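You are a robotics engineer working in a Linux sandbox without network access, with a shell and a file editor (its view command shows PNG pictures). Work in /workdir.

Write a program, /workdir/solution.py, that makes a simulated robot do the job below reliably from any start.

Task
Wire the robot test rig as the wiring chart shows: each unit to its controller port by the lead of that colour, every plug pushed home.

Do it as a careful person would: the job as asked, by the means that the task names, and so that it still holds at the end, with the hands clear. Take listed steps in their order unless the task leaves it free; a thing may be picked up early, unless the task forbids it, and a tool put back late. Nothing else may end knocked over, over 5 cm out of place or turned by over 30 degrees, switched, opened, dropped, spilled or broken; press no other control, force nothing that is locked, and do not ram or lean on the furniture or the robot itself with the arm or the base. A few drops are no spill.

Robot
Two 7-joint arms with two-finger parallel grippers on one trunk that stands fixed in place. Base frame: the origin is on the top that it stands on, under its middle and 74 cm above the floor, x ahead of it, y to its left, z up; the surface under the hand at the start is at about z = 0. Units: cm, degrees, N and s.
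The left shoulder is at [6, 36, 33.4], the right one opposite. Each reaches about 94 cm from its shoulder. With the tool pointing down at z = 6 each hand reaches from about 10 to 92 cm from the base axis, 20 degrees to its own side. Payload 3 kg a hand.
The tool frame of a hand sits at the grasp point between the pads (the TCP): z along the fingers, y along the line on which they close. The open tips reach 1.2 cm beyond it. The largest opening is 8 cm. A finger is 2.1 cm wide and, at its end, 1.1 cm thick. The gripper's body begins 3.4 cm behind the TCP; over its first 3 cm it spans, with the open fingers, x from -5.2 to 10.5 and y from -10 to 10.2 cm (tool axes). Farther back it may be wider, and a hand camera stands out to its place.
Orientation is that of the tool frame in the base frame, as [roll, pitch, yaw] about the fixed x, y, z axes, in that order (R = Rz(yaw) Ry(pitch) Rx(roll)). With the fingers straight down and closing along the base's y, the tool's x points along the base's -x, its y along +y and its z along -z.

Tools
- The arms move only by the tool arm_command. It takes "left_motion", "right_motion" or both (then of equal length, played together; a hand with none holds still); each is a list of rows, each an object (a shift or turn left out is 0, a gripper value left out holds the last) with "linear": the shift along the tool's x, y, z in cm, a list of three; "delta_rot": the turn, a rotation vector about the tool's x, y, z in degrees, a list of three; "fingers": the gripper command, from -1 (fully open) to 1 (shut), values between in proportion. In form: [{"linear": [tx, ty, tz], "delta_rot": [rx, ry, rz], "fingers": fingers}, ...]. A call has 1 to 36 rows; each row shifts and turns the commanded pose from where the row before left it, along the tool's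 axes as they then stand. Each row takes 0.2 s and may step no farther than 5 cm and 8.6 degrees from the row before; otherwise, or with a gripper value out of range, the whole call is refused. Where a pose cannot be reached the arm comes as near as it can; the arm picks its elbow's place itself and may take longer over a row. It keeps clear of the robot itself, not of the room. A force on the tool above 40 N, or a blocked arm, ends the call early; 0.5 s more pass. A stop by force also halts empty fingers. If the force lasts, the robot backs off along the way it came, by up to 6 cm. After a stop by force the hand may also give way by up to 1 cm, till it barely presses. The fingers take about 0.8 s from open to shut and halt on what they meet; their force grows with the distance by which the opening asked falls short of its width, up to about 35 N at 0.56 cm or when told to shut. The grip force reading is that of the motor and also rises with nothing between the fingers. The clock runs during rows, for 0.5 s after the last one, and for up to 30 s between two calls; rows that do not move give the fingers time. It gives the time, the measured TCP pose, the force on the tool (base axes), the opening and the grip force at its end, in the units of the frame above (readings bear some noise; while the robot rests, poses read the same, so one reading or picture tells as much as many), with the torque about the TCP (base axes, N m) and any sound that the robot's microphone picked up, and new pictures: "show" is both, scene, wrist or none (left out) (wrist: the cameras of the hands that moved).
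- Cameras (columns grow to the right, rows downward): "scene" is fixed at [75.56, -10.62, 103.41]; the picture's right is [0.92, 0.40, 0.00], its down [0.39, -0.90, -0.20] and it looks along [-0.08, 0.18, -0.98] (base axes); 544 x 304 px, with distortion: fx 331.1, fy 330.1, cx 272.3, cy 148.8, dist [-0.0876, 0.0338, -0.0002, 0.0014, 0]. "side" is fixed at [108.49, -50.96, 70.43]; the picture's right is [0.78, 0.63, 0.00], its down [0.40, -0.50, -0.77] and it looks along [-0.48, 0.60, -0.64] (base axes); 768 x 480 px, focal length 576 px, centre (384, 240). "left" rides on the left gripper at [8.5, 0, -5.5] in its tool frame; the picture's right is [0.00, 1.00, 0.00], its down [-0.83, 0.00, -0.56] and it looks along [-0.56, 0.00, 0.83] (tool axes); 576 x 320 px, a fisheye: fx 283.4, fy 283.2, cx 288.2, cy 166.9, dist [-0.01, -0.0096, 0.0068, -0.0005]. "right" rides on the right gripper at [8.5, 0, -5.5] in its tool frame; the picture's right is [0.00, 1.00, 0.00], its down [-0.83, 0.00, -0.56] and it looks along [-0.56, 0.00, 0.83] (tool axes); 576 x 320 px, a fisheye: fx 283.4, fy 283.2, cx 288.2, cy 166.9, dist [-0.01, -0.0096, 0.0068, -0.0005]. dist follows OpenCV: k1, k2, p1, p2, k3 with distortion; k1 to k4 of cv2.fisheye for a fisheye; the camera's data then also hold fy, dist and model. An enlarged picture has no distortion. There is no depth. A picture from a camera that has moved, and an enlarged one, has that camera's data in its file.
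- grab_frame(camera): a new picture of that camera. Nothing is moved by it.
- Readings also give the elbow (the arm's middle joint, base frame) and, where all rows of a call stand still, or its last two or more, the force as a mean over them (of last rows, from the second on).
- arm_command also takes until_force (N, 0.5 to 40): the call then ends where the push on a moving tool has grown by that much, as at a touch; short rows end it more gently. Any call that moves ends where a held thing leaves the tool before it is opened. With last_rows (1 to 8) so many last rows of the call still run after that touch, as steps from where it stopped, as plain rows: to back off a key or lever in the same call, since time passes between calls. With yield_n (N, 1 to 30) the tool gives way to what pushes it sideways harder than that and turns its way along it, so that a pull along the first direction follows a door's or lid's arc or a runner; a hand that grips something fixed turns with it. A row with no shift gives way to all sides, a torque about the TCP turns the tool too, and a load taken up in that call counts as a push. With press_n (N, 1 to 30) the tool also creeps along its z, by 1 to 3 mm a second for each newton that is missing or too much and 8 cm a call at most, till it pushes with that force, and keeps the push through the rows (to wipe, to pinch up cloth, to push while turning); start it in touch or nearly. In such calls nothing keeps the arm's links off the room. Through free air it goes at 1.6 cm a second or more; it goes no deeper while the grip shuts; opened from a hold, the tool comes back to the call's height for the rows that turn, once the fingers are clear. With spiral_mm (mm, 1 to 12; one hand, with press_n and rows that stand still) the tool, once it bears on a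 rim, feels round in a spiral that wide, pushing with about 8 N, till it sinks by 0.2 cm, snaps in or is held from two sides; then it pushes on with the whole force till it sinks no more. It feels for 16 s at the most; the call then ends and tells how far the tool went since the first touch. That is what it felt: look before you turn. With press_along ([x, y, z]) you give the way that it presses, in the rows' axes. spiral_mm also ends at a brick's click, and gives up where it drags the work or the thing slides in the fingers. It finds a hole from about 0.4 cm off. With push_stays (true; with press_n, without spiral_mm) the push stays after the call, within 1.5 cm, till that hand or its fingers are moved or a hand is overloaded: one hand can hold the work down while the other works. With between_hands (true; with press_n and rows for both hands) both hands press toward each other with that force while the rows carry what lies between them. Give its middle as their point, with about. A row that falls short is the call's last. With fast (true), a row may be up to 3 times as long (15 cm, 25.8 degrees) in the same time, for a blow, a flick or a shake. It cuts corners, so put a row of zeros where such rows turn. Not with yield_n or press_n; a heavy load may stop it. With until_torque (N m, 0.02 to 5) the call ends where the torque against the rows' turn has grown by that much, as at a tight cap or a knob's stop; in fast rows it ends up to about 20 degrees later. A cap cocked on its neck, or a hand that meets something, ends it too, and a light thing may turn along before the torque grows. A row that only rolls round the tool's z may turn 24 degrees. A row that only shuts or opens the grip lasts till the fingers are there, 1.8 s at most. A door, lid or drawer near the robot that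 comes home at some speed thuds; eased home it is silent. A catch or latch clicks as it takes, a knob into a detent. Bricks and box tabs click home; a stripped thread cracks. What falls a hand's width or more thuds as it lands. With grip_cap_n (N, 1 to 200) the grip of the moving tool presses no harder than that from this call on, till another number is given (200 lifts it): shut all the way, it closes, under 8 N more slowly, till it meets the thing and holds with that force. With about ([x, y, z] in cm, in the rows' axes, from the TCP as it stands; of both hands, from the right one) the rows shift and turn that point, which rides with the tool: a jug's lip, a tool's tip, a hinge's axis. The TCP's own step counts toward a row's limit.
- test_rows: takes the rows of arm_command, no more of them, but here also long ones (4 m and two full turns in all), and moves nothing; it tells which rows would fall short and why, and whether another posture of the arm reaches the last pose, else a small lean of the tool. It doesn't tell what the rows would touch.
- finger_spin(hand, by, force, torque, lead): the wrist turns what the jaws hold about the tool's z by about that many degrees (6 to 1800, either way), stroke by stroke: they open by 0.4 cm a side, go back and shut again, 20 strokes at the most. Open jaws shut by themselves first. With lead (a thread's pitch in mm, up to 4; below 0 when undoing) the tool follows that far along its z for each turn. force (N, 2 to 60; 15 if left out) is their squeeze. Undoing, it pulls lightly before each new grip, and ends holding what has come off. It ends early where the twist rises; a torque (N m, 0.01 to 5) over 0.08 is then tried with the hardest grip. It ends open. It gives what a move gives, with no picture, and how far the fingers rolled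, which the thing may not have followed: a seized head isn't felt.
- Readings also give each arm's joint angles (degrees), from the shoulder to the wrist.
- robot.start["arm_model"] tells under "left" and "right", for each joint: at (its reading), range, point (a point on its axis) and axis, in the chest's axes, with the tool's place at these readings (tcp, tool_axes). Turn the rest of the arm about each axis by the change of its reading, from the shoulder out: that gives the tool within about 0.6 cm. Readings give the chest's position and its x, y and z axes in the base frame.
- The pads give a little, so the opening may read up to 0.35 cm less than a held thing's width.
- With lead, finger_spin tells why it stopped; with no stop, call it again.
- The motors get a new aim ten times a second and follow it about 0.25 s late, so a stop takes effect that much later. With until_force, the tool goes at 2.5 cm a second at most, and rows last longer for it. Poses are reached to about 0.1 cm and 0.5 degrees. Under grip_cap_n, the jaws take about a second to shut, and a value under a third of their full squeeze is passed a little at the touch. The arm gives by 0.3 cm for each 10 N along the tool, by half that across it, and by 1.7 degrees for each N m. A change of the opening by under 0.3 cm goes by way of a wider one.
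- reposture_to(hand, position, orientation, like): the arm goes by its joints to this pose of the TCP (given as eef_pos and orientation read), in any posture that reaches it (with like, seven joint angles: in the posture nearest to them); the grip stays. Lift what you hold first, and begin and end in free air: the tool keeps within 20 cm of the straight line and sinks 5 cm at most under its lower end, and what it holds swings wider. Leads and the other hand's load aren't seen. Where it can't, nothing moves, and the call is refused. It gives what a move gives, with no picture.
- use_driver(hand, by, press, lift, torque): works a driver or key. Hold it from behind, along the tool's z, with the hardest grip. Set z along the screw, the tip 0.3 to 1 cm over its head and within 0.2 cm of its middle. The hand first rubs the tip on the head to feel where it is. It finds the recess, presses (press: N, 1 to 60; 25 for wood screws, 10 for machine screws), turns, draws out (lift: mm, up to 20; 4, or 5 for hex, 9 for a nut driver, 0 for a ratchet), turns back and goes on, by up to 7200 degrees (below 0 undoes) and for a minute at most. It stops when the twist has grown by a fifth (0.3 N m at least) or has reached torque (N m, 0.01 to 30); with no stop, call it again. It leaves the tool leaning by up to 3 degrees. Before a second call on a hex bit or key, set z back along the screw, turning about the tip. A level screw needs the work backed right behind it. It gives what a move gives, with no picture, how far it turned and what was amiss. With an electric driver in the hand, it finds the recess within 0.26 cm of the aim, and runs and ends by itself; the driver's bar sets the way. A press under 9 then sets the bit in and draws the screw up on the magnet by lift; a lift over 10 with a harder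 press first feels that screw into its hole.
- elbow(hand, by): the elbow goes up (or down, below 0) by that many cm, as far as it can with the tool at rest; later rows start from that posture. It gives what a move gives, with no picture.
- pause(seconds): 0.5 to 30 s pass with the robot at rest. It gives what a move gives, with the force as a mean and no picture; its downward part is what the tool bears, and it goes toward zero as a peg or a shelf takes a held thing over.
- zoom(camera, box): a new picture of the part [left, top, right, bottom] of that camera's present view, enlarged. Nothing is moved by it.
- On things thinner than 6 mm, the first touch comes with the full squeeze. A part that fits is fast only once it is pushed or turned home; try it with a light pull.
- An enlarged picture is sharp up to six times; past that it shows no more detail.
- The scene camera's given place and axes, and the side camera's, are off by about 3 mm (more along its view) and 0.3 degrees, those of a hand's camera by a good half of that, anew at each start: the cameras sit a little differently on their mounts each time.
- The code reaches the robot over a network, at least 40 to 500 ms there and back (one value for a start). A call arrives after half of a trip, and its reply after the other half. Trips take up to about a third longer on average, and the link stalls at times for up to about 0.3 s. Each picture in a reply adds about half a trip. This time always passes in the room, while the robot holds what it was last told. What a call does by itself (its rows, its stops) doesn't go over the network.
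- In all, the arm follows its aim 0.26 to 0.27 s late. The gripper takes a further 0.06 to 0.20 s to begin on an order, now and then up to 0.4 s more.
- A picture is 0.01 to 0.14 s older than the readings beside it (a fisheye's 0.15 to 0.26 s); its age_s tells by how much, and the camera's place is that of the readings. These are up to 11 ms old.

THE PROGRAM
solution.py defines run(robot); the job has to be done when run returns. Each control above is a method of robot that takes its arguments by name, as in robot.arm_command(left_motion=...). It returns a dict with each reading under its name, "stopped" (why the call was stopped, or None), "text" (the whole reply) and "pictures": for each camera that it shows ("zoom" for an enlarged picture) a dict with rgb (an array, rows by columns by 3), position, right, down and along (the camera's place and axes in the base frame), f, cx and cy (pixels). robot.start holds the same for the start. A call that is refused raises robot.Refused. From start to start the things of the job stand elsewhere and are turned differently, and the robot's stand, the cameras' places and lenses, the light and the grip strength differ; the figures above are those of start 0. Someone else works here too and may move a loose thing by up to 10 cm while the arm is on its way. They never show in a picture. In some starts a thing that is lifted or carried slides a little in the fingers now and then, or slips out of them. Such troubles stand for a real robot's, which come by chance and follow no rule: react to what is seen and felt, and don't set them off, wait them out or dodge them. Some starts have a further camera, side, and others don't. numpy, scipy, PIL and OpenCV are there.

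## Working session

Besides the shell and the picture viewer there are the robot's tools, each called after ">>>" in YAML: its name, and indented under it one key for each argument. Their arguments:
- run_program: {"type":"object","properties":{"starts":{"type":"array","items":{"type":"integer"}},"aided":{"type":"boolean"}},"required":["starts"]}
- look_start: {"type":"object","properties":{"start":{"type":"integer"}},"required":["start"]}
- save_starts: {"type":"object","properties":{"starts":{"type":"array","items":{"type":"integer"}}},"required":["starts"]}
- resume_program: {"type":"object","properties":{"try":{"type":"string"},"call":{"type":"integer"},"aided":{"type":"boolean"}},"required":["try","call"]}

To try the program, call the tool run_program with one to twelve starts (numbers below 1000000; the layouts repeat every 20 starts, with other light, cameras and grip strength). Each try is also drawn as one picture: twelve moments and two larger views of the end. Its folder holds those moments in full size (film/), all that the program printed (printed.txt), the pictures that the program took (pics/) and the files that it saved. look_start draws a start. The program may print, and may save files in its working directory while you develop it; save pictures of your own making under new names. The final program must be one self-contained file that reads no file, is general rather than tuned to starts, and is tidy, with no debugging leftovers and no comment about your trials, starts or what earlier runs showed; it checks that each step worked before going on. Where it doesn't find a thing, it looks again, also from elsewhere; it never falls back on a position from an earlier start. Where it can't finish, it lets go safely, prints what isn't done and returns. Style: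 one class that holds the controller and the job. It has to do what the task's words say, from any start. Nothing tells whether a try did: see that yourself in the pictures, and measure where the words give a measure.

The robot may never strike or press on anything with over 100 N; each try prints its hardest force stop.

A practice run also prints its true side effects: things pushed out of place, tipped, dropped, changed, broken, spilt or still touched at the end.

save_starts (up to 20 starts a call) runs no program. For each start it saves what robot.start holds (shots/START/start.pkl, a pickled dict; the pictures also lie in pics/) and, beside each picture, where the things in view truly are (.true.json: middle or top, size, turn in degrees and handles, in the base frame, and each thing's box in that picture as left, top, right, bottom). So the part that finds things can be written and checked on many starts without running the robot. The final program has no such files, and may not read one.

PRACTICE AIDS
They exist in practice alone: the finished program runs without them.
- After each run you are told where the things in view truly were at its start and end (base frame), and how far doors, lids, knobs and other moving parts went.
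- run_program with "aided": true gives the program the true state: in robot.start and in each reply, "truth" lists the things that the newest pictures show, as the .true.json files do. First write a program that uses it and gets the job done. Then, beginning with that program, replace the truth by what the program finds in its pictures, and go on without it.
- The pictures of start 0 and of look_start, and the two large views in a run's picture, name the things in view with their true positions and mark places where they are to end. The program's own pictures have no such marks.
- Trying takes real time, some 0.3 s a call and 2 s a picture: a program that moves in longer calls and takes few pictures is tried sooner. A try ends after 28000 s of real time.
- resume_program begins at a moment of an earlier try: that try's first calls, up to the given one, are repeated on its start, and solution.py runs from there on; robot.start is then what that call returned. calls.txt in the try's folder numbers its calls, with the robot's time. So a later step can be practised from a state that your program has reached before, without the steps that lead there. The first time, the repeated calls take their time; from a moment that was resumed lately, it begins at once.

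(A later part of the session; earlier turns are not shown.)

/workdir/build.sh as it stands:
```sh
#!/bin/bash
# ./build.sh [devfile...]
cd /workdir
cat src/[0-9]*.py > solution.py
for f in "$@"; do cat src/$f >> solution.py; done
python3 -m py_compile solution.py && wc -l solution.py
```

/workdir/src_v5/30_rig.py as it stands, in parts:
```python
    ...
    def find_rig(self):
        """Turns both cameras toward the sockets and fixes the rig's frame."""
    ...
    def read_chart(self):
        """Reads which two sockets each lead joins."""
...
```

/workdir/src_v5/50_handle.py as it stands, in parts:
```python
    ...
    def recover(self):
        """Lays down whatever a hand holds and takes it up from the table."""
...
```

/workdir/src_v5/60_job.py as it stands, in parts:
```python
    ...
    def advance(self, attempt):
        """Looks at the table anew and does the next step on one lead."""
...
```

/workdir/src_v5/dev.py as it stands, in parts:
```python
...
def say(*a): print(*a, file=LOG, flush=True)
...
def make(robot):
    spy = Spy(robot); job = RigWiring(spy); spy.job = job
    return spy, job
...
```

```bash
cd /workdir && cat > src/x7.py <<'E'

QS = True
def run(robot):
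    spy, j = make(robot)
    j.find_rig(); j.read_chart()
    for _ in range(7):
        try: j.advance(0)
        except Trouble as t: say('TROUBLE', t); j.recover()
E
./build.sh dev.py x7.py
```

```text
1292 solution.py
```

>>> run_program:
  starts: [150,147,146,149]
  aided: true

```text
start 150: the program ran to its end; ended at 422 s after 145 calls; force stops 0; side effects: none; picture: runs/018_start150/film.png
truly, at the start (base frame, cm): red lead middle [64.0, 24.8, 0.3]; red plug middle [53.0, 22.1, 0.7], turned 89.0 degrees; red plug middle [53.1, 27.9, 0.7], turned 89.0 degrees; yellow lead middle [62.3, 4.1, 0.3]; yellow plug middle [52.0, -0.6, 0.7], turned 100.0 degrees; yellow plug middle [51.0, 5.1, 0.7], turned 100.0 degrees; blue lead middle [63.3, 33.3, 0.3]; blue plug middle [51.8, 33.4, 0.7], turned 75.0 degrees; blue plug middle [53.3, 39.0, 0.7], turned 75.0 degrees; white lead middle [56.9, 15.9, 0.3]; white plug middle [46.8, 10.4, 0.7], turned 103.0 degrees; white plug middle [45.4, 16.1, 0.7], turned 103.0 degrees; green lead middle [56.2, 39.2, 0.4]; green plug middle [45.0, 40.4, 0.7], turned 69.0 degrees; green plug middle [47.0, 45.9, 0.7], turned 69.0 degrees; purple lead middle [65.0, -7.8, 0.3]
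truly, at the end (base frame, cm): red lead middle [63.1, 0.3, 0.5]; red plug middle [56.8, 11.1, 0.7], turned 19.0 degrees; red plug middle [65.9, 10.8, 0.7], turned 9.0 degrees; yellow lead middle [52.0, 4.7, 1.4]; yellow plug middle [42.3, -5.8, 2.8], turned 90.0 degrees; yellow plug middle [42.3, 15.3, 2.8], turned 90.0 degrees; blue lead middle [63.5, 33.7, 0.3]; blue plug middle [51.8, 33.4, 0.7], turned 75.0 degrees; blue plug middle [53.8, 39.5, 0.7], turned 80.0 degrees; white lead middle [52.1, 22.0, 1.5]; white plug middle [42.1, 11.9, 2.8], turned 90.0 degrees; white plug middle [42.1, 32.0, 2.8], turned 90.0 degrees; green lead middle [56.8, 40.9, 0.4]; green plug middle [45.4, 40.4, 0.7], turned 78.0 degrees; green plug middle [47.0, 46.0, 0.7], turned 76.0 degrees; purple lead middle [65.0, -7.8, 0.3]

start 147: the program ran to its end; ended at 461 s after 154 calls; force stops 0; side effects: none; picture: runs/018_start147/film.png
truly, at the start (base frame, cm): red lead middle [51.3, 5.8, 0.3]; red plug middle [40.0, 6.2, 0.7], turned 73.0 degrees; red plug middle [41.7, 11.8, 0.7], turned 73.0 degrees; yellow lead middle [53.0, -13.0, 0.3]; yellow plug middle [43.5, -18.6, 0.7], turned 101.0 degrees; yellow plug middle [41.5, -13.0, 0.7], turned 106.0 degrees; blue lead middle [58.1, 15.8, 0.3]; blue plug middle [46.9, 18.0, 0.7], turned 64.0 degrees; blue plug middle [49.4, 23.2, 0.7], turned 64.0 degrees; white lead middle [56.9, -10.5, 0.4]; white plug middle [45.7, -7.3, 0.7], turned 63.0 degrees; white plug middle [49.0, -2.4, 0.7], turned 61.0 degrees; green lead middle [50.4, 30.6, 0.3]; green plug middle [40.2, 25.7, 0.7], turned 100.0 degrees; green plug middle [39.2, 31.4, 0.7], turned 100.0 degrees; purple lead middle [61.5,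 -27.1, 0.3]
truly, at the end (base frame, cm): red lead middle [51.3, 5.7, 0.3]; red plug middle [40.0, 6.2, 0.7], turned 73.0 degrees; red plug middle [41.7, 11.8, 0.7], turned 73.0 degrees; yellow lead middle [53.2, -13.3, 0.3]; yellow plug middle [43.5, -18.6, 0.7], turned 101.0 degrees; yellow plug middle [41.6, -13.1, 0.7], turned 103.0 degrees; blue lead middle [47.1, -2.8, 1.5]; blue plug middle [37.1, -13.0, 2.8], turned 91.0 degrees; blue plug middle [37.1, 7.1, 2.8], turned 90.0 degrees; white lead middle [47.2, 6.9, 1.5]; white plug middle [37.1, -3.1, 2.8], turned 91.0 degrees; white plug middle [37.1, 17.0, 2.8], turned 90.0 degrees; green lead middle [55.7, 5.2, 0.8]; green plug middle [55.1, 16.8, 0.7], turned -12.0 degrees; green plug middle [62.6, 14.4, 0.7], turned -19.0 degrees; purple lead middle [61.5, -27.1, 0.3]

start 146: the program ran to its end; ended at 424 s after 149 calls; force stops 0; side effects: none; picture: runs/018_start146/film.png
truly, at the start (base frame, cm): red lead middle [71.1, -0.1, 0.4]; red plug middle [60.8, -3.7, 0.7], turned 93.0 degrees; red plug middle [59.8, 1.8, 0.7], turned 95.0 degrees; yellow lead middle [65.5, -22.1, 0.4]; yellow plug middle [54.4, -24.8, 0.7], turned 88.0 degrees; yellow plug middle [54.8, -19.1, 0.7], turned 89.0 degrees; blue lead middle [61.5, 6.2, 0.3]; blue plug middle [51.3, 0.3, 0.7], turned 100.0 degrees; blue plug middle [50.4, 6.0, 0.7], turned 100.0 degrees; white lead middle [60.4, -4.0, 0.3]; white plug middle [50.6, -10.2, 0.7], turned 108.0 degrees; white plug middle [48.9, -4.6, 0.7], turned 107.0 degrees; green lead middle [65.4, 26.9, 0.3]; green plug middle [54.2, 25.9, 0.7], turned 80.0 degrees; green plug middle [55.2, 31.6, 0.7], turned 80.0 degrees; purple lead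 middle [67.2, -25.5, 0.4]
truly, at the end (base frame, cm): red lead middle [70.5, 0.0, 0.4]; red plug middle [59.4, -3.0, 0.7], turned 93.0 degrees; red plug middle [59.7, 1.8, 0.7], turned 95.0 degrees; yellow lead middle [69.3, -24.5, 0.6]; yellow plug middle [65.1, -12.9, 0.7], turned 6.0 degrees; yellow plug middle [73.3, -14.4, 0.7], turned 0.0 degrees; blue lead middle [57.1, -7.4, 1.8]; blue plug middle [47.1, -18.0, 2.8], turned 90.0 degrees; blue plug middle [47.1, 2.1, 2.8], turned 90.0 degrees; white lead middle [60.4, -4.0, 0.3]; white plug middle [50.6, -10.2, 0.7], turned 108.0 degrees; white plug middle [48.9, -4.6, 0.7], turned 107.0 degrees; green lead middle [57.0, 9.3, 1.4]; green plug middle [47.3, -1.3, 2.8], turned 90.0 degrees; green plug middle [47.3, 19.8, 2.8], turned 90.0 degrees; purple lead middle [66.3, -26.6, 0.4]

start 149: the program ran to its end; ended at 487 s after 153 calls; force stops 0; side effects: none; picture: runs/018_start149/film.png
truly, at the start (base frame, cm): red lead middle [61.2, 25.8, 0.3]; red plug middle [50.9, 21.3, 0.7], turned 98.0 degrees; red plug middle [50.0, 27.1, 0.7], turned 98.0 degrees; yellow lead middle [66.9, 3.9, 0.3]; yellow plug middle [58.3, -3.5, 0.7], turned 116.0 degrees; yellow plug middle [55.8, 1.8, 0.7], turned 116.0 degrees; blue lead middle [68.2, 36.0, 0.3]; blue plug middle [58.3, 30.2, 0.7], turned 106.0 degrees; blue plug middle [56.7, 35.8, 0.7], turned 106.0 degrees; white lead middle [63.0, 12.9, 0.3]; white plug middle [51.6, 10.9, 0.7], turned 85.0 degrees; white plug middle [52.1, 16.7, 0.7], turned 85.0 degrees; green lead middle [59.5, 46.9, 0.3]; green plug middle [48.2, 46.8, 0.7], turned 75.0 degrees; green plug middle [49.7, 52.4, 0.7], turned 75.0 degrees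; purple lead middle [68.2, -9.0, 0.3]
truly, at the end (base frame, cm): red lead middle [61.2, 25.8, 0.3]; red plug middle [50.9, 21.3, 0.7], turned 98.0 degrees; red plug middle [50.0, 27.1, 0.7], turned 98.0 degrees; yellow lead middle [57.0, 4.8, 1.3]; yellow plug middle [47.3, -5.8, 2.8], turned 91.0 degrees; yellow plug middle [47.3, 15.3, 2.8], turned 90.0 degrees; blue lead middle [66.6, 25.1, 0.4]; blue plug middle [72.8, 15.1, 0.7], turned -168.0 degrees; blue plug middle [65.6, 13.5, 0.7], turned -168.0 degrees; white lead middle [57.2, 22.0, 1.6]; white plug middle [47.1, 11.9, 2.8], turned 90.0 degrees; white plug middle [47.1, 32.0, 2.8], turned 90.0 degrees; green lead middle [59.5, 46.9, 0.3]; green plug middle [48.2, 46.8, 0.7], turned 75.0 degrees; green plug middle [49.7, 52.4, 0.7], turned 75.0 degrees; purple lead middle [68.2, -9.0, 0.3]
```

```bash
cd /workdir; ls; wc -l src/*.py; ls runs | tail -20
```

```text
__pycache__
build.sh
pics
runs
shots
solution.py
src
src_v1
src_v3
src_v5
start0
tmp
   68 src/00_head.py
  156 src/10_motion.py
   53 src/20_camera.py
  150 src/30_rig.py
  176 src/40_leads.py
  249 src/50_handle.py
  191 src/55_lay.py
  150 src/60_job.py
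    4 src/70_run.py
   87 src/dev.py
   24 src/x1.py
    8 src/x2.py
   29 src/x3.py
   25 src/x4.py
   24 src/x5.py
   13 src/x6.py
    8 src/x7.py
 1415 total
013_start120
014_start120
015_start123
016_start141
016_start143
016_start144
016_start146
016_start147
016_start149
016_start150
016_start151
016_start152
016_start153
016_start155
016_start158
017_start150
018_start146
018_start147
018_start149
018_start150
```

```bash
cd /workdir; cat src/00_head.py src/10_motion.py src/20_camera.py src/30_rig.py
```

```text
"""Wires the robot test rig: reads the chart, then plugs each lead into its unit and its port.

Places are in the rig's frame, in cm: the origin lies on the table under the middle of the
controller's front, x points out of the sockets, y along the row and z up. A hand's pose is
[x, y, z, heading, tilt]. The heading is the bearing of the camera's side of the hand, and a
positive tilt leans the hand toward that side. A plug is held with its cable under the camera,
so its heading is the bearing of its cable, and its place is the front of its body.
"""
from contextlib import suppress

import cv2
import numpy as np
from scipy.ndimage import distance_transform_edt, map_coordinates, maximum_filter
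from scipy.optimize import least_squares, minimize
from scipy.spatial.transform import Rotation

HANDS = ("left", "right")
SIDE = {"left": 1, "right": -1}
UP = np.array([0.0, 0.0, 1.0])
OUT = np.array([1.0, 0.0, 0.0, 0.0, 0.0])
RISE = np.array([0.0, 0.0, 1.0, 0.0, 0.0])

# The arms. HULL holds points on the underside of the gripper's body and camera, in tool axes.
SHOULDER = {"left": np.array([6.0, 36.0, 33.4]), "right": np.array([6.0, -36.0, 33.4])}
HULL = np.array([(x, y, -3.4) for x in (-3.2, 0, 3.2) for y in np.linspace(-10.2, 10.2, 15)]
                + [(x, y, z) for x, z in ((-5.2, -3.4), (7.0, -4.8), (9.6, -4.8), (10.5, -6.0))
                   for y in np.linspace(-3, 3, 5)])
FINGER_CORNER = np.array([-1.05, 0.0, 1.2])
GRIP_Z = 1.29
GRIP_ALONG = 1.75
CARRY_Z = 7.0
PLUG_OPENING = 2.3
PLUG_WIDTHS = (0.9, 1.4)
CABLE_OPENING = 1.6
CABLE_WIDTHS = (0.1, 0.5)
PRESS_FORCES = (23, 27, 30)

# The rig and its chart.
SOCKET_NAMES = ("battery", "left drive", "sonar", "port 1", "port 2", "port 3", "port 4",
                "port 5", "port 6", "line sensor", "right drive", "servo")
SOCKET_Y = np.array([-30.6, -22.8, -15.0, -8.5, -5.1, -1.7, 1.7, 5.1, 8.5, 15.0, 22.8, 30.6])
PORTS = range(3, 9)
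SOCKET_Z = 2.8
WHEEL = np.array([-2.9, 22.8, 7.05])
CHART_DOTS = np.array([-18.3, -13.7, -9.1, -5.27, -3.16, -1.05, 1.05, 3.16, 5.27, 9.1, 13.7, 18.3])
CHART_DOT_Z = 17.8
CHART_SLOPE = np.array([-0.5, 0.0, 0.866])

# The leads. HUES gives each colour as (log blue/red, log green/red), relative to the table's.
HUES = {"red": (-0.8, -0.92), "yellow": (-0.8, 0.03), "green": (0.53, 0.92),
        "blue": (1.3, 0.5), "purple": (0.7, -0.3), "white": (0.35, 0.13)}
COLOURS = tuple(HUES)
PIN = {"red": 1.0, "yellow": 1.0, "green": 1.0, "blue": 1.4, "purple": 1.4, "white": 1.4}
PLUG_RADIUS = 0.65
PLUG_LENGTH = 3.6
CABLE_LENGTH = 34.0
LEAD_LENGTH = CABLE_LENGTH + 2 * PLUG_LENGTH
LEG = 19.3
HALF_SPREAD = 3.9
BEND = int(LEAD_LENGTH)
MOST_ROUNDS = 70

# The map of the table in front of the rig.
TABLE_EDGE = 31.7
CELL = 0.1
MAP_CORNER = np.array([0.0, -52.0])
MAP_SHAPE = (400, 1040)


class Trouble(Exception):
    """A step did not go as planned; the job looks again and goes on."""


class RigWiring:
    """The controller of both arms and the wiring job."""

    def __init__(self, robot):
        self.robot = robot
        self.reading = robot.start
        self.origin = np.zeros(3)
        self.axes = np.eye(3)
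        self.mount = {hand: np.zeros(6) for hand in HANDS}
        self.aim = {hand: self.measured_frame(hand) for hand in HANDS}
        self.wiring = {}
        self.plugged = set()
        self.rounds = dict.fromkeys(COLOURS, 0)
        self.lead = None
        self.chance = np.random.default_rng(0)

    # ------------------------------------------------------------------ poses and motion

    @staticmethod
    def bearing(degrees):
        return np.array([np.cos(np.radians(degrees)), np.sin(np.radians(degrees)), 0.0])

    @staticmethod
    def tool_axes(pose):
        return Rotation.from_euler("ZYX", [pose[3], pose[4], 180], degrees=True).as_matrix()

    @staticmethod
    def wrap(degrees):
        return (degrees + 180) % 360 - 180

    def unwrap(self, hand, heading):
        """The heading on the turn that this hand's wrist can make."""
        middle = 70 * SIDE[hand]
        return self.wrap(heading - middle) + middle

    def measured_frame(self, hand):
        turn = Rotation.from_euler("xyz", self.reading[hand + "_orientation"], degrees=True)
        return np.array(self.reading[hand + "_eef_pos"], float), turn.as_matrix()

    def to_rig(self, frame):
        return self.axes.T @ (frame[0] - self.origin), self.axes.T @ frame[1]

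    def to_base(self, pose):
        return self.origin + self.axes @ pose[:3], self.axes @ self.tool_axes(pose)

    def pose(self, hand):
        """The pose that the hand is commanded to hold."""
        position, axes = self.to_rig(self.aim[hand])
        heading, tilt, _ = Rotation.from_matrix(axes).as_euler("ZYX", degrees=True)
        return np.array([*position, self.unwrap(hand, heading), tilt])

    def rows(self, hand, poses):
        position, axes = self.aim[hand]
        rows = []
        for pose in poses:
            there, turned = self.to_base(pose)
            turn = Rotation.from_matrix(axes.T @ turned).as_rotvec(degrees=True)
            rows.append({"linear": (axes.T @ (there - position)).tolist(), "delta_rot": turn.tolist()})
            position, axes = there, turned
        return rows

    def path(self, hand, way, step):
        """Poses through the waypoints of way, each no farther than a row may go."""
        here, poses = self.pose(hand), []
        for there in np.atleast_2d(np.array(way, float)):
            shift = there - here
            count = int(np.ceil(max(np.linalg.norm(shift[:3]) / step, np.linalg.norm(shift[3:]) / 7.5, 0.1)))
            poses += [here + shift * (i + 1) / count for i in range(count)]
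            here = there
        return poses

    def move(self, ways, step=4.0, opening=None, settle=1, touch=False, **options):
        """Leads each hand of ways through its waypoints; opening (cm) is set at the outset.

        With touch, the move may end early by force, and tells whether it did.
        """
        paths = {hand: self.path(hand, way, step) for hand, way in ways.items()}
        count = max(map(len, paths.values())) + settle
        for first in range(0, count, 36):
            motion, aims = {}, {}
            for hand, poses in paths.items():
                part = [poses[min(i, len(poses) - 1)] for i in range(first, min(first + 36, count))]
                motion[hand + "_motion"], aims[hand] = self.rows(hand, part), self.to_base(part[-1])
                if opening is not None:
                    motion[hand + "_motion"][0]["fingers"] = 1 - opening / 4
            try:
                self.reading = self.robot.arm_command(**motion, **options)
            except self.robot.Refused as refusal:
                raise Trouble(f"a move was refused: {refusal}") from refusal
            self.aim.update(aims)
            miss = max(np.linalg.norm(self.measured_frame(hand)[0] - self.aim[hand][0]) for hand in ways)
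            for hand in ways:
                self.follow(hand, bool(self.reading["stopped"]) or "press_n" in options)
            if self.reading["stopped"]:
                if touch:
                    return True
                raise Trouble(self.reading["stopped"])
            if miss > 2 and "press_n" not in options:
                raise Trouble("the arm fell short")
        return False

    def follow(self, hand, fully):
        """Keeps the record of the commanded pose in step with the readings."""
        (position, axes), (there, turned) = self.aim[hand], self.measured_frame(hand)
        turn = Rotation.from_matrix(turned @ axes.T).as_rotvec()
        if self.force(hand) > 4 and not fully:
            return
        if fully or np.linalg.norm(there - position) > 0.35 or np.linalg.norm(turn) > 0.015:
            self.aim[hand] = (there, turned)
        else:
            self.aim[hand] = (position + 0.25 * (there - position), Rotation.from_rotvec(0.25 * turn).as_matrix() @ axes)

    def force(self, hand):
        return np.linalg.norm(self.reading[hand + "_force"])

    def here(self, hand):
        """The measured place and axes of the hand."""
        return self.to_rig(self.measured_frame(hand))

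    def settle_at(self, hand, pose, **options):
        """Goes to a pose and takes out most of the error with which the arm arrives."""
        self.move({hand: pose}, settle=2, **options)
        for _ in range(2):
            miss = pose[:3] - self.here(hand)[0]
            if np.linalg.norm(miss) < 0.12:
                return
            self.move({hand: self.pose(hand) + [*miss, 0, 0]}, settle=2)

    def heights(self, points):
        """How high the rig, its plugs and the chart may stand at these points."""
        x, y = points[..., 0], points[..., 1]
        height = np.where((x < 0.5) & (abs(y) < 35.5), 5.9, 0.0)
        height = np.where((x < -0.8) & (abs(y) > 10.5) & (abs(y) < 35.5), 8.0, height)
        for socket in self.plugged:
            height = np.maximum(height, 3.5 * ((x < 4.5) & (abs(y - SOCKET_Y[socket]) < 1.2)))
        return np.maximum(height, np.minimum(1.73 * (-6 - x), 28) * (abs(y) < 30))

    def fits(self, hand, poses):
        """Whether the arm reaches each pose with room to spare, and the hand stays off the rig."""
        poses = np.atleast_2d(poses)
        axes = Rotation.from_euler("ZYX", np.column_stack([poses[:, 3:], np.full(len(poses), 180)]),
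                                   degrees=True).as_matrix()
        hull = poses[:, None, :3] + HULL @ axes.transpose(0, 2, 1)
        clear = (hull[..., 2] > self.heights(hull) + 0.3).all(1)
        fingers = axes[:, :, 2] @ self.axes.T
        arm = self.origin + poses[:, :3] @ self.axes.T - 20.7 * fingers - SHOULDER[hand]
        along = (arm * fingers).sum(1)
        stretch = np.hypot(np.sqrt((arm ** 2).sum(1) - along ** 2) - 8.8, along)
        twist = SIDE[hand] * (poses[:, 3] - 1.3 * np.degrees(np.arctan2(arm[:, 1], arm[:, 0])))
        return clear & (stretch < 69) & (twist > -27) & (twist < 280)

    # ------------------------------------------------------------------ pictures

    def view(self, hand, picture):
        """A hand camera's picture with its place in the rig's frame, mounting error taken out."""
        axes = np.column_stack([picture["right"], picture["down"], picture["along"]])
        position = np.array(picture["position"]) + axes @ self.mount[hand][:3]
        axes = axes @ Rotation.from_rotvec(self.mount[hand][3:], degrees=True).as_matrix()
        position, axes = self.to_rig((position, axes))
        return {**picture, "hand": hand, "raw": picture, "eye": position, "axes": axes}

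    def frame(self, hand):
        return self.view(hand, self.robot.grab_frame(camera=hand)["pictures"][hand])

    def zoom(self, hand, box):
        return self.view(hand, self.robot.zoom(camera=hand, box=list(box))["pictures"]["zoom"])

    @staticmethod
    def project(view, points):
        x, y, z = np.moveaxis((points - view["eye"]) @ view["axes"], -1, 0)
        if view.get("model") == "fisheye":
            radius = np.maximum(np.hypot(x, y), 1e-9)
            angle = np.arctan2(radius, z)
            scale = angle * np.polyval([*view["dist"][::-1], 1], angle ** 2) / radius
        else:
            scale = 1 / np.maximum(z, 1e-3)
        return np.stack([view["cx"] + view["f"] * x * scale,
                         view["cy"] + view.get("fy", view["f"]) * y * scale], -1)

    def sample(self, view, points):
        """The picture's colours at a two-dimensional array of points; black outside of it."""
        pixels = self.project(view, points).astype(np.float32)
        return cv2.remap(view["rgb"].astype(np.float32), pixels, None, cv2.INTER_LINEAR)

    @staticmethod
    def grid(origin, first, first_steps, second, second_steps):
        return (np.asarray(origin, float) + np.multiply.outer(first_steps, first)[:, None]
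                + np.multiply.outer(second_steps, second)[None])

    @staticmethod
    def ring(inner, outer, cell):
        """A kernel that takes the mean between two radii."""
        steps = np.arange(-np.ceil(outer / cell), np.ceil(outer / cell) + 1) * cell
        radius = np.hypot(*np.meshgrid(steps, steps))
        kernel = ((radius >= inner) & (radius <= outer)).astype(np.float32)
        return kernel / kernel.sum()

    @staticmethod
    def hue(rgb):
        """(log blue/red, log green/red, log brightness) of each pixel."""
        log = np.log(rgb + 8.0)
        return np.stack([log[..., 2] - log[..., 0], log[..., 1] - log[..., 0],
                         np.log(rgb.max(-1) + 8.0)], -1).astype(np.float32)

    # ------------------------------------------------------------------ the rig and its chart

    def set_frame(self, x, y, yaw):
        self.origin = np.array([x, y, 0.0])
        self.axes = Rotation.from_euler("z", yaw, degrees=True).as_matrix()

    def find_wheels(self, views):
        """The rig's x, y and yaw from its two yellow wheels in black tyres, or None."""
        cell = 0.2
        points = self.grid([15, -50, WHEEL[2]], [1, 0, 0], np.arange(0, 55, cell),
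                           [0, 1, 0], np.arange(0, 120, cell))
        score = np.zeros(points.shape[:2], np.float32)
        for view in views:
            rgb = self.sample(view, points)
            table = np.median(self.hue(view["rgb"][40:180, 140:440].astype(np.float32)), (0, 1))
            blue, green, light = np.moveaxis(self.hue(rgb) - table, -1, 0)
            yellow = ((blue < -0.4) & (abs(green) < 0.3) & (light > -0.6)).astype(np.float32)
            black = ((light < -0.7) & rgb.any(-1)).astype(np.float32)
            score = np.maximum(score, cv2.filter2D(yellow, -1, self.ring(0, 1.4, cell))
                               * cv2.filter2D(black, -1, self.ring(1.6, 2.3, cell)))
        peaks = (score == maximum_filter(score, 21)) & (score > 0.2)
        found = list(zip(points[peaks], score[peaks]))
        pairs = [(p + q, a, b) for a, p in found for b, q in found
                 if abs(np.linalg.norm(b - a) - 2 * WHEEL[1]) < 1.5 and b[1] - a[1] > 35]
        if not pairs:
            return None
        _, right, left = max(pairs, key=lambda pair: pair[0])
        yaw = np.degrees(np.arctan2(right[0] - left[0], left[1] - right[1]))
        return (*((left + right) / 2 - WHEEL[0] * self.bearing(yaw))[:2], yaw)

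    def find_sockets(self, view, reach):
        """Where the picture shows each socket's mouth, within reach of its expected place."""
        cell, found = 0.025, []
        steps = np.arange(-reach - 0.6, reach + 0.6, cell)
        margin = int(0.6 / cell)
        for index in range(len(SOCKET_Y)):
            points = self.grid(self.mouth(index), [0, 1, 0], steps, UP, steps)
            sight = view["eye"] - self.mouth(index)
            rgb = self.sample(view, points)
            if not rgb.any(-1).all() or sight[0] < 0.4 * np.linalg.norm(sight):
                continue
            blue = np.log(rgb[..., 2] + 8)
            dark = np.maximum(*(cv2.filter2D(blue, -1, self.ring(r + 0.08, r + 0.26, cell))
                                - cv2.filter2D(blue, -1, self.ring(0, r, cell)) for r in (0.2, 0.3)))
            dark = dark[margin:-margin, margin:-margin]
            at = np.add(np.unravel_index(dark.argmax(), dark.shape), margin)
            around = blue[self.ring_mask(blue.shape, at, 0.42 / cell, 0.58 / cell)]
            if dark.max() > max(0.15, 3 * around.std()) and margin < at.min() and at.max() < len(steps) - margin - 1:
                found.append((index, self.project(view, points[tuple(at)])))
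        return found

    @staticmethod
    def ring_mask(shape, middle, inner, outer):
        radius = np.hypot(*(np.indices(shape) - np.reshape(middle, (2, 1, 1))))
        return (radius >= inner) & (radius <= outer)

    def calibrate(self, views):
        """Fits the rig's place and both cameras' mounting errors to the sockets in the views."""
        def apply(values):
            self.set_frame(*values[:3])
            self.mount = {"left": values[3:9], "right": values[9:15]}

        def misses(values):
            apply(values)
            result = [values[3:] / np.tile([0.2] * 3 + [0.2] * 3, 2)]
            for view, found in sightings:
                view = self.view(view["hand"], view["raw"])
                for index, pixel in found:
                    result.append((self.project(view, self.mouth(index)) - pixel) / 0.6)
            return np.concatenate(result)

        yaw = np.degrees(np.arctan2(self.axes[1, 0], self.axes[0, 0]))
        values = np.array([*self.origin[:2], yaw, *self.mount["left"], *self.mount["right"]])
        for reach in (0.9, 0.3):
            sightings = [(view, self.find_sockets(self.view(view["hand"], view["raw"]), reach)) for view in views]
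            values = least_squares(misses, values, loss="soft_l1", f_scale=2.0).x
            apply(values)
        counts = [sum(len(found) for view, found in sightings if view["hand"] == hand) for hand in HANDS]
        return min(counts) >= 6 and np.median(abs(misses(values)[12:])) < 1.5

    def find_rig(self):
        """Turns both cameras toward the sockets and fixes the rig's frame."""
        for x, y in ((62, 7), (56, 0), (66, 14), (60, -6)):
            self.set_frame(0, 0, 0)
            self.move({hand: [x, y + 21 * SIDE[hand], 30, 0, -5] for hand in HANDS}, opening=8, settle=2)
            place = self.find_wheels([self.frame(hand) for hand in HANDS])
            if place is None:
                continue
            self.set_frame(*place)
            views = []
            for out, z, heading, tilt in ((8, 25, 0, 0), (5, 13, 28, 0), (4, 10, 0, 12), (5, 13, -28, 0)):
                self.move({hand: [out, (18 if hand == "left" else -16) + 0.15 * heading, z, heading, tilt]
                           for hand in HANDS}, settle=2)
                views += [self.zoom(hand, (158, 60, 418, 230)) for hand in HANDS]
            if self.calibrate(views):
                return
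        raise Trouble("the rig was not found")

    def read_dots(self, view):
        """The colour of the chart's dot for each socket, or None where they are not all clear."""
        cell = 0.15
        best = (0.0, None)
        paper = np.median(self.hue(self.sample(view, self.grid(
            [-12, 0, 4], [0, 1, 0], np.arange(-8, 8, 0.5), CHART_SLOPE, np.arange(2, 12, 0.5)))), (0, 1))
        inks = np.array([(-1.0, -1.1), (-1.2, -0.15), (0.15, 0.9), (1.2, 0.5), (0.35, -0.55)])
        inks /= np.linalg.norm(inks, axis=1, keepdims=True)
        across, upward = np.arange(-34, 34, cell), np.arange(-6, 6, cell)
        for yaw in np.arange(-16, 17, 2.0):
            turn = Rotation.from_euler("z", yaw, degrees=True).as_matrix()
            for x in np.arange(-32, -11, 1.0):
                points = self.grid([x, 0, CHART_DOT_Z], turn[:, 1], across, turn @ CHART_SLOPE, upward)
                tint = (self.hue(self.sample(view, points)) - paper)[..., :2]
                inked = np.clip((np.linalg.norm(tint, axis=-1) - 0.2) / 0.3, 0, 1).astype(np.float32)
                dots = cv2.filter2D(inked, -1, self.ring(0, 0.45, cell))
                ends = dots * (1 - np.roll(dots, -9, 1)) * np.minimum(2 * np.roll(dots, 8, 1), 1)
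                offsets = np.round(CHART_DOTS / cell).astype(int)
                total = sum(np.roll(ends, -offset, 0) for offset in offsets)[offsets[-1]:offsets[0]]
                if total.max() > best[0]:
                    i, j = np.unravel_index(total.argmax(), total.shape)
                    spots = cv2.blur(tint, (3, 3))[i + offsets[-1] + offsets, j]
                    best = (total.max(), spots)
        if best[1] is None:
            return None
        colours = [COLOURS[np.argmax(inks @ spot)] if np.linalg.norm(spot) > 0.25 else "white" for spot in best[1]]
        ports = sorted(colours[i] for i in PORTS)
        units = sorted(colour for i, colour in enumerate(colours) if i not in PORTS)
        return colours if ports == units == sorted(COLOURS) else None

    def read_chart(self):
        """Reads which two sockets each lead joins."""
        hand = "left" if self.origin[1] > 0 else "right"
        self.make_way(hand)
        for x, y, z, tilt in ((6, 0, 27, 25), (6, 5, 27, 25), (6, -5, 27, 25), (3, 0, 29, 28)):
            self.move({hand: [self.pose(hand) + 6 * RISE, [x, y, z, 0, tilt]]}, settle=2)
            colours = self.read_dots(self.zoom(hand, (110, 60, 466, 320)))
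            if colours:
                self.wiring = {colour: [i for i in range(12) if colours[i] == colour] for colour in COLOURS}
                return
        raise Trouble("the chart could not be read")

    def rest(self, hand):
        """Where a hand waits, out of the other one's way."""
        return np.array([4, 59 * SIDE[hand] - self.origin[1], 30, 0, -10])

    def make_way(self, hand):
        """Takes the other hand out of this one's way."""
        other = self.other(hand)
        if np.linalg.norm(self.pose(other) - self.rest(other)) > 3:
            self.move({other: self.rest(other)}, opening=8)
```

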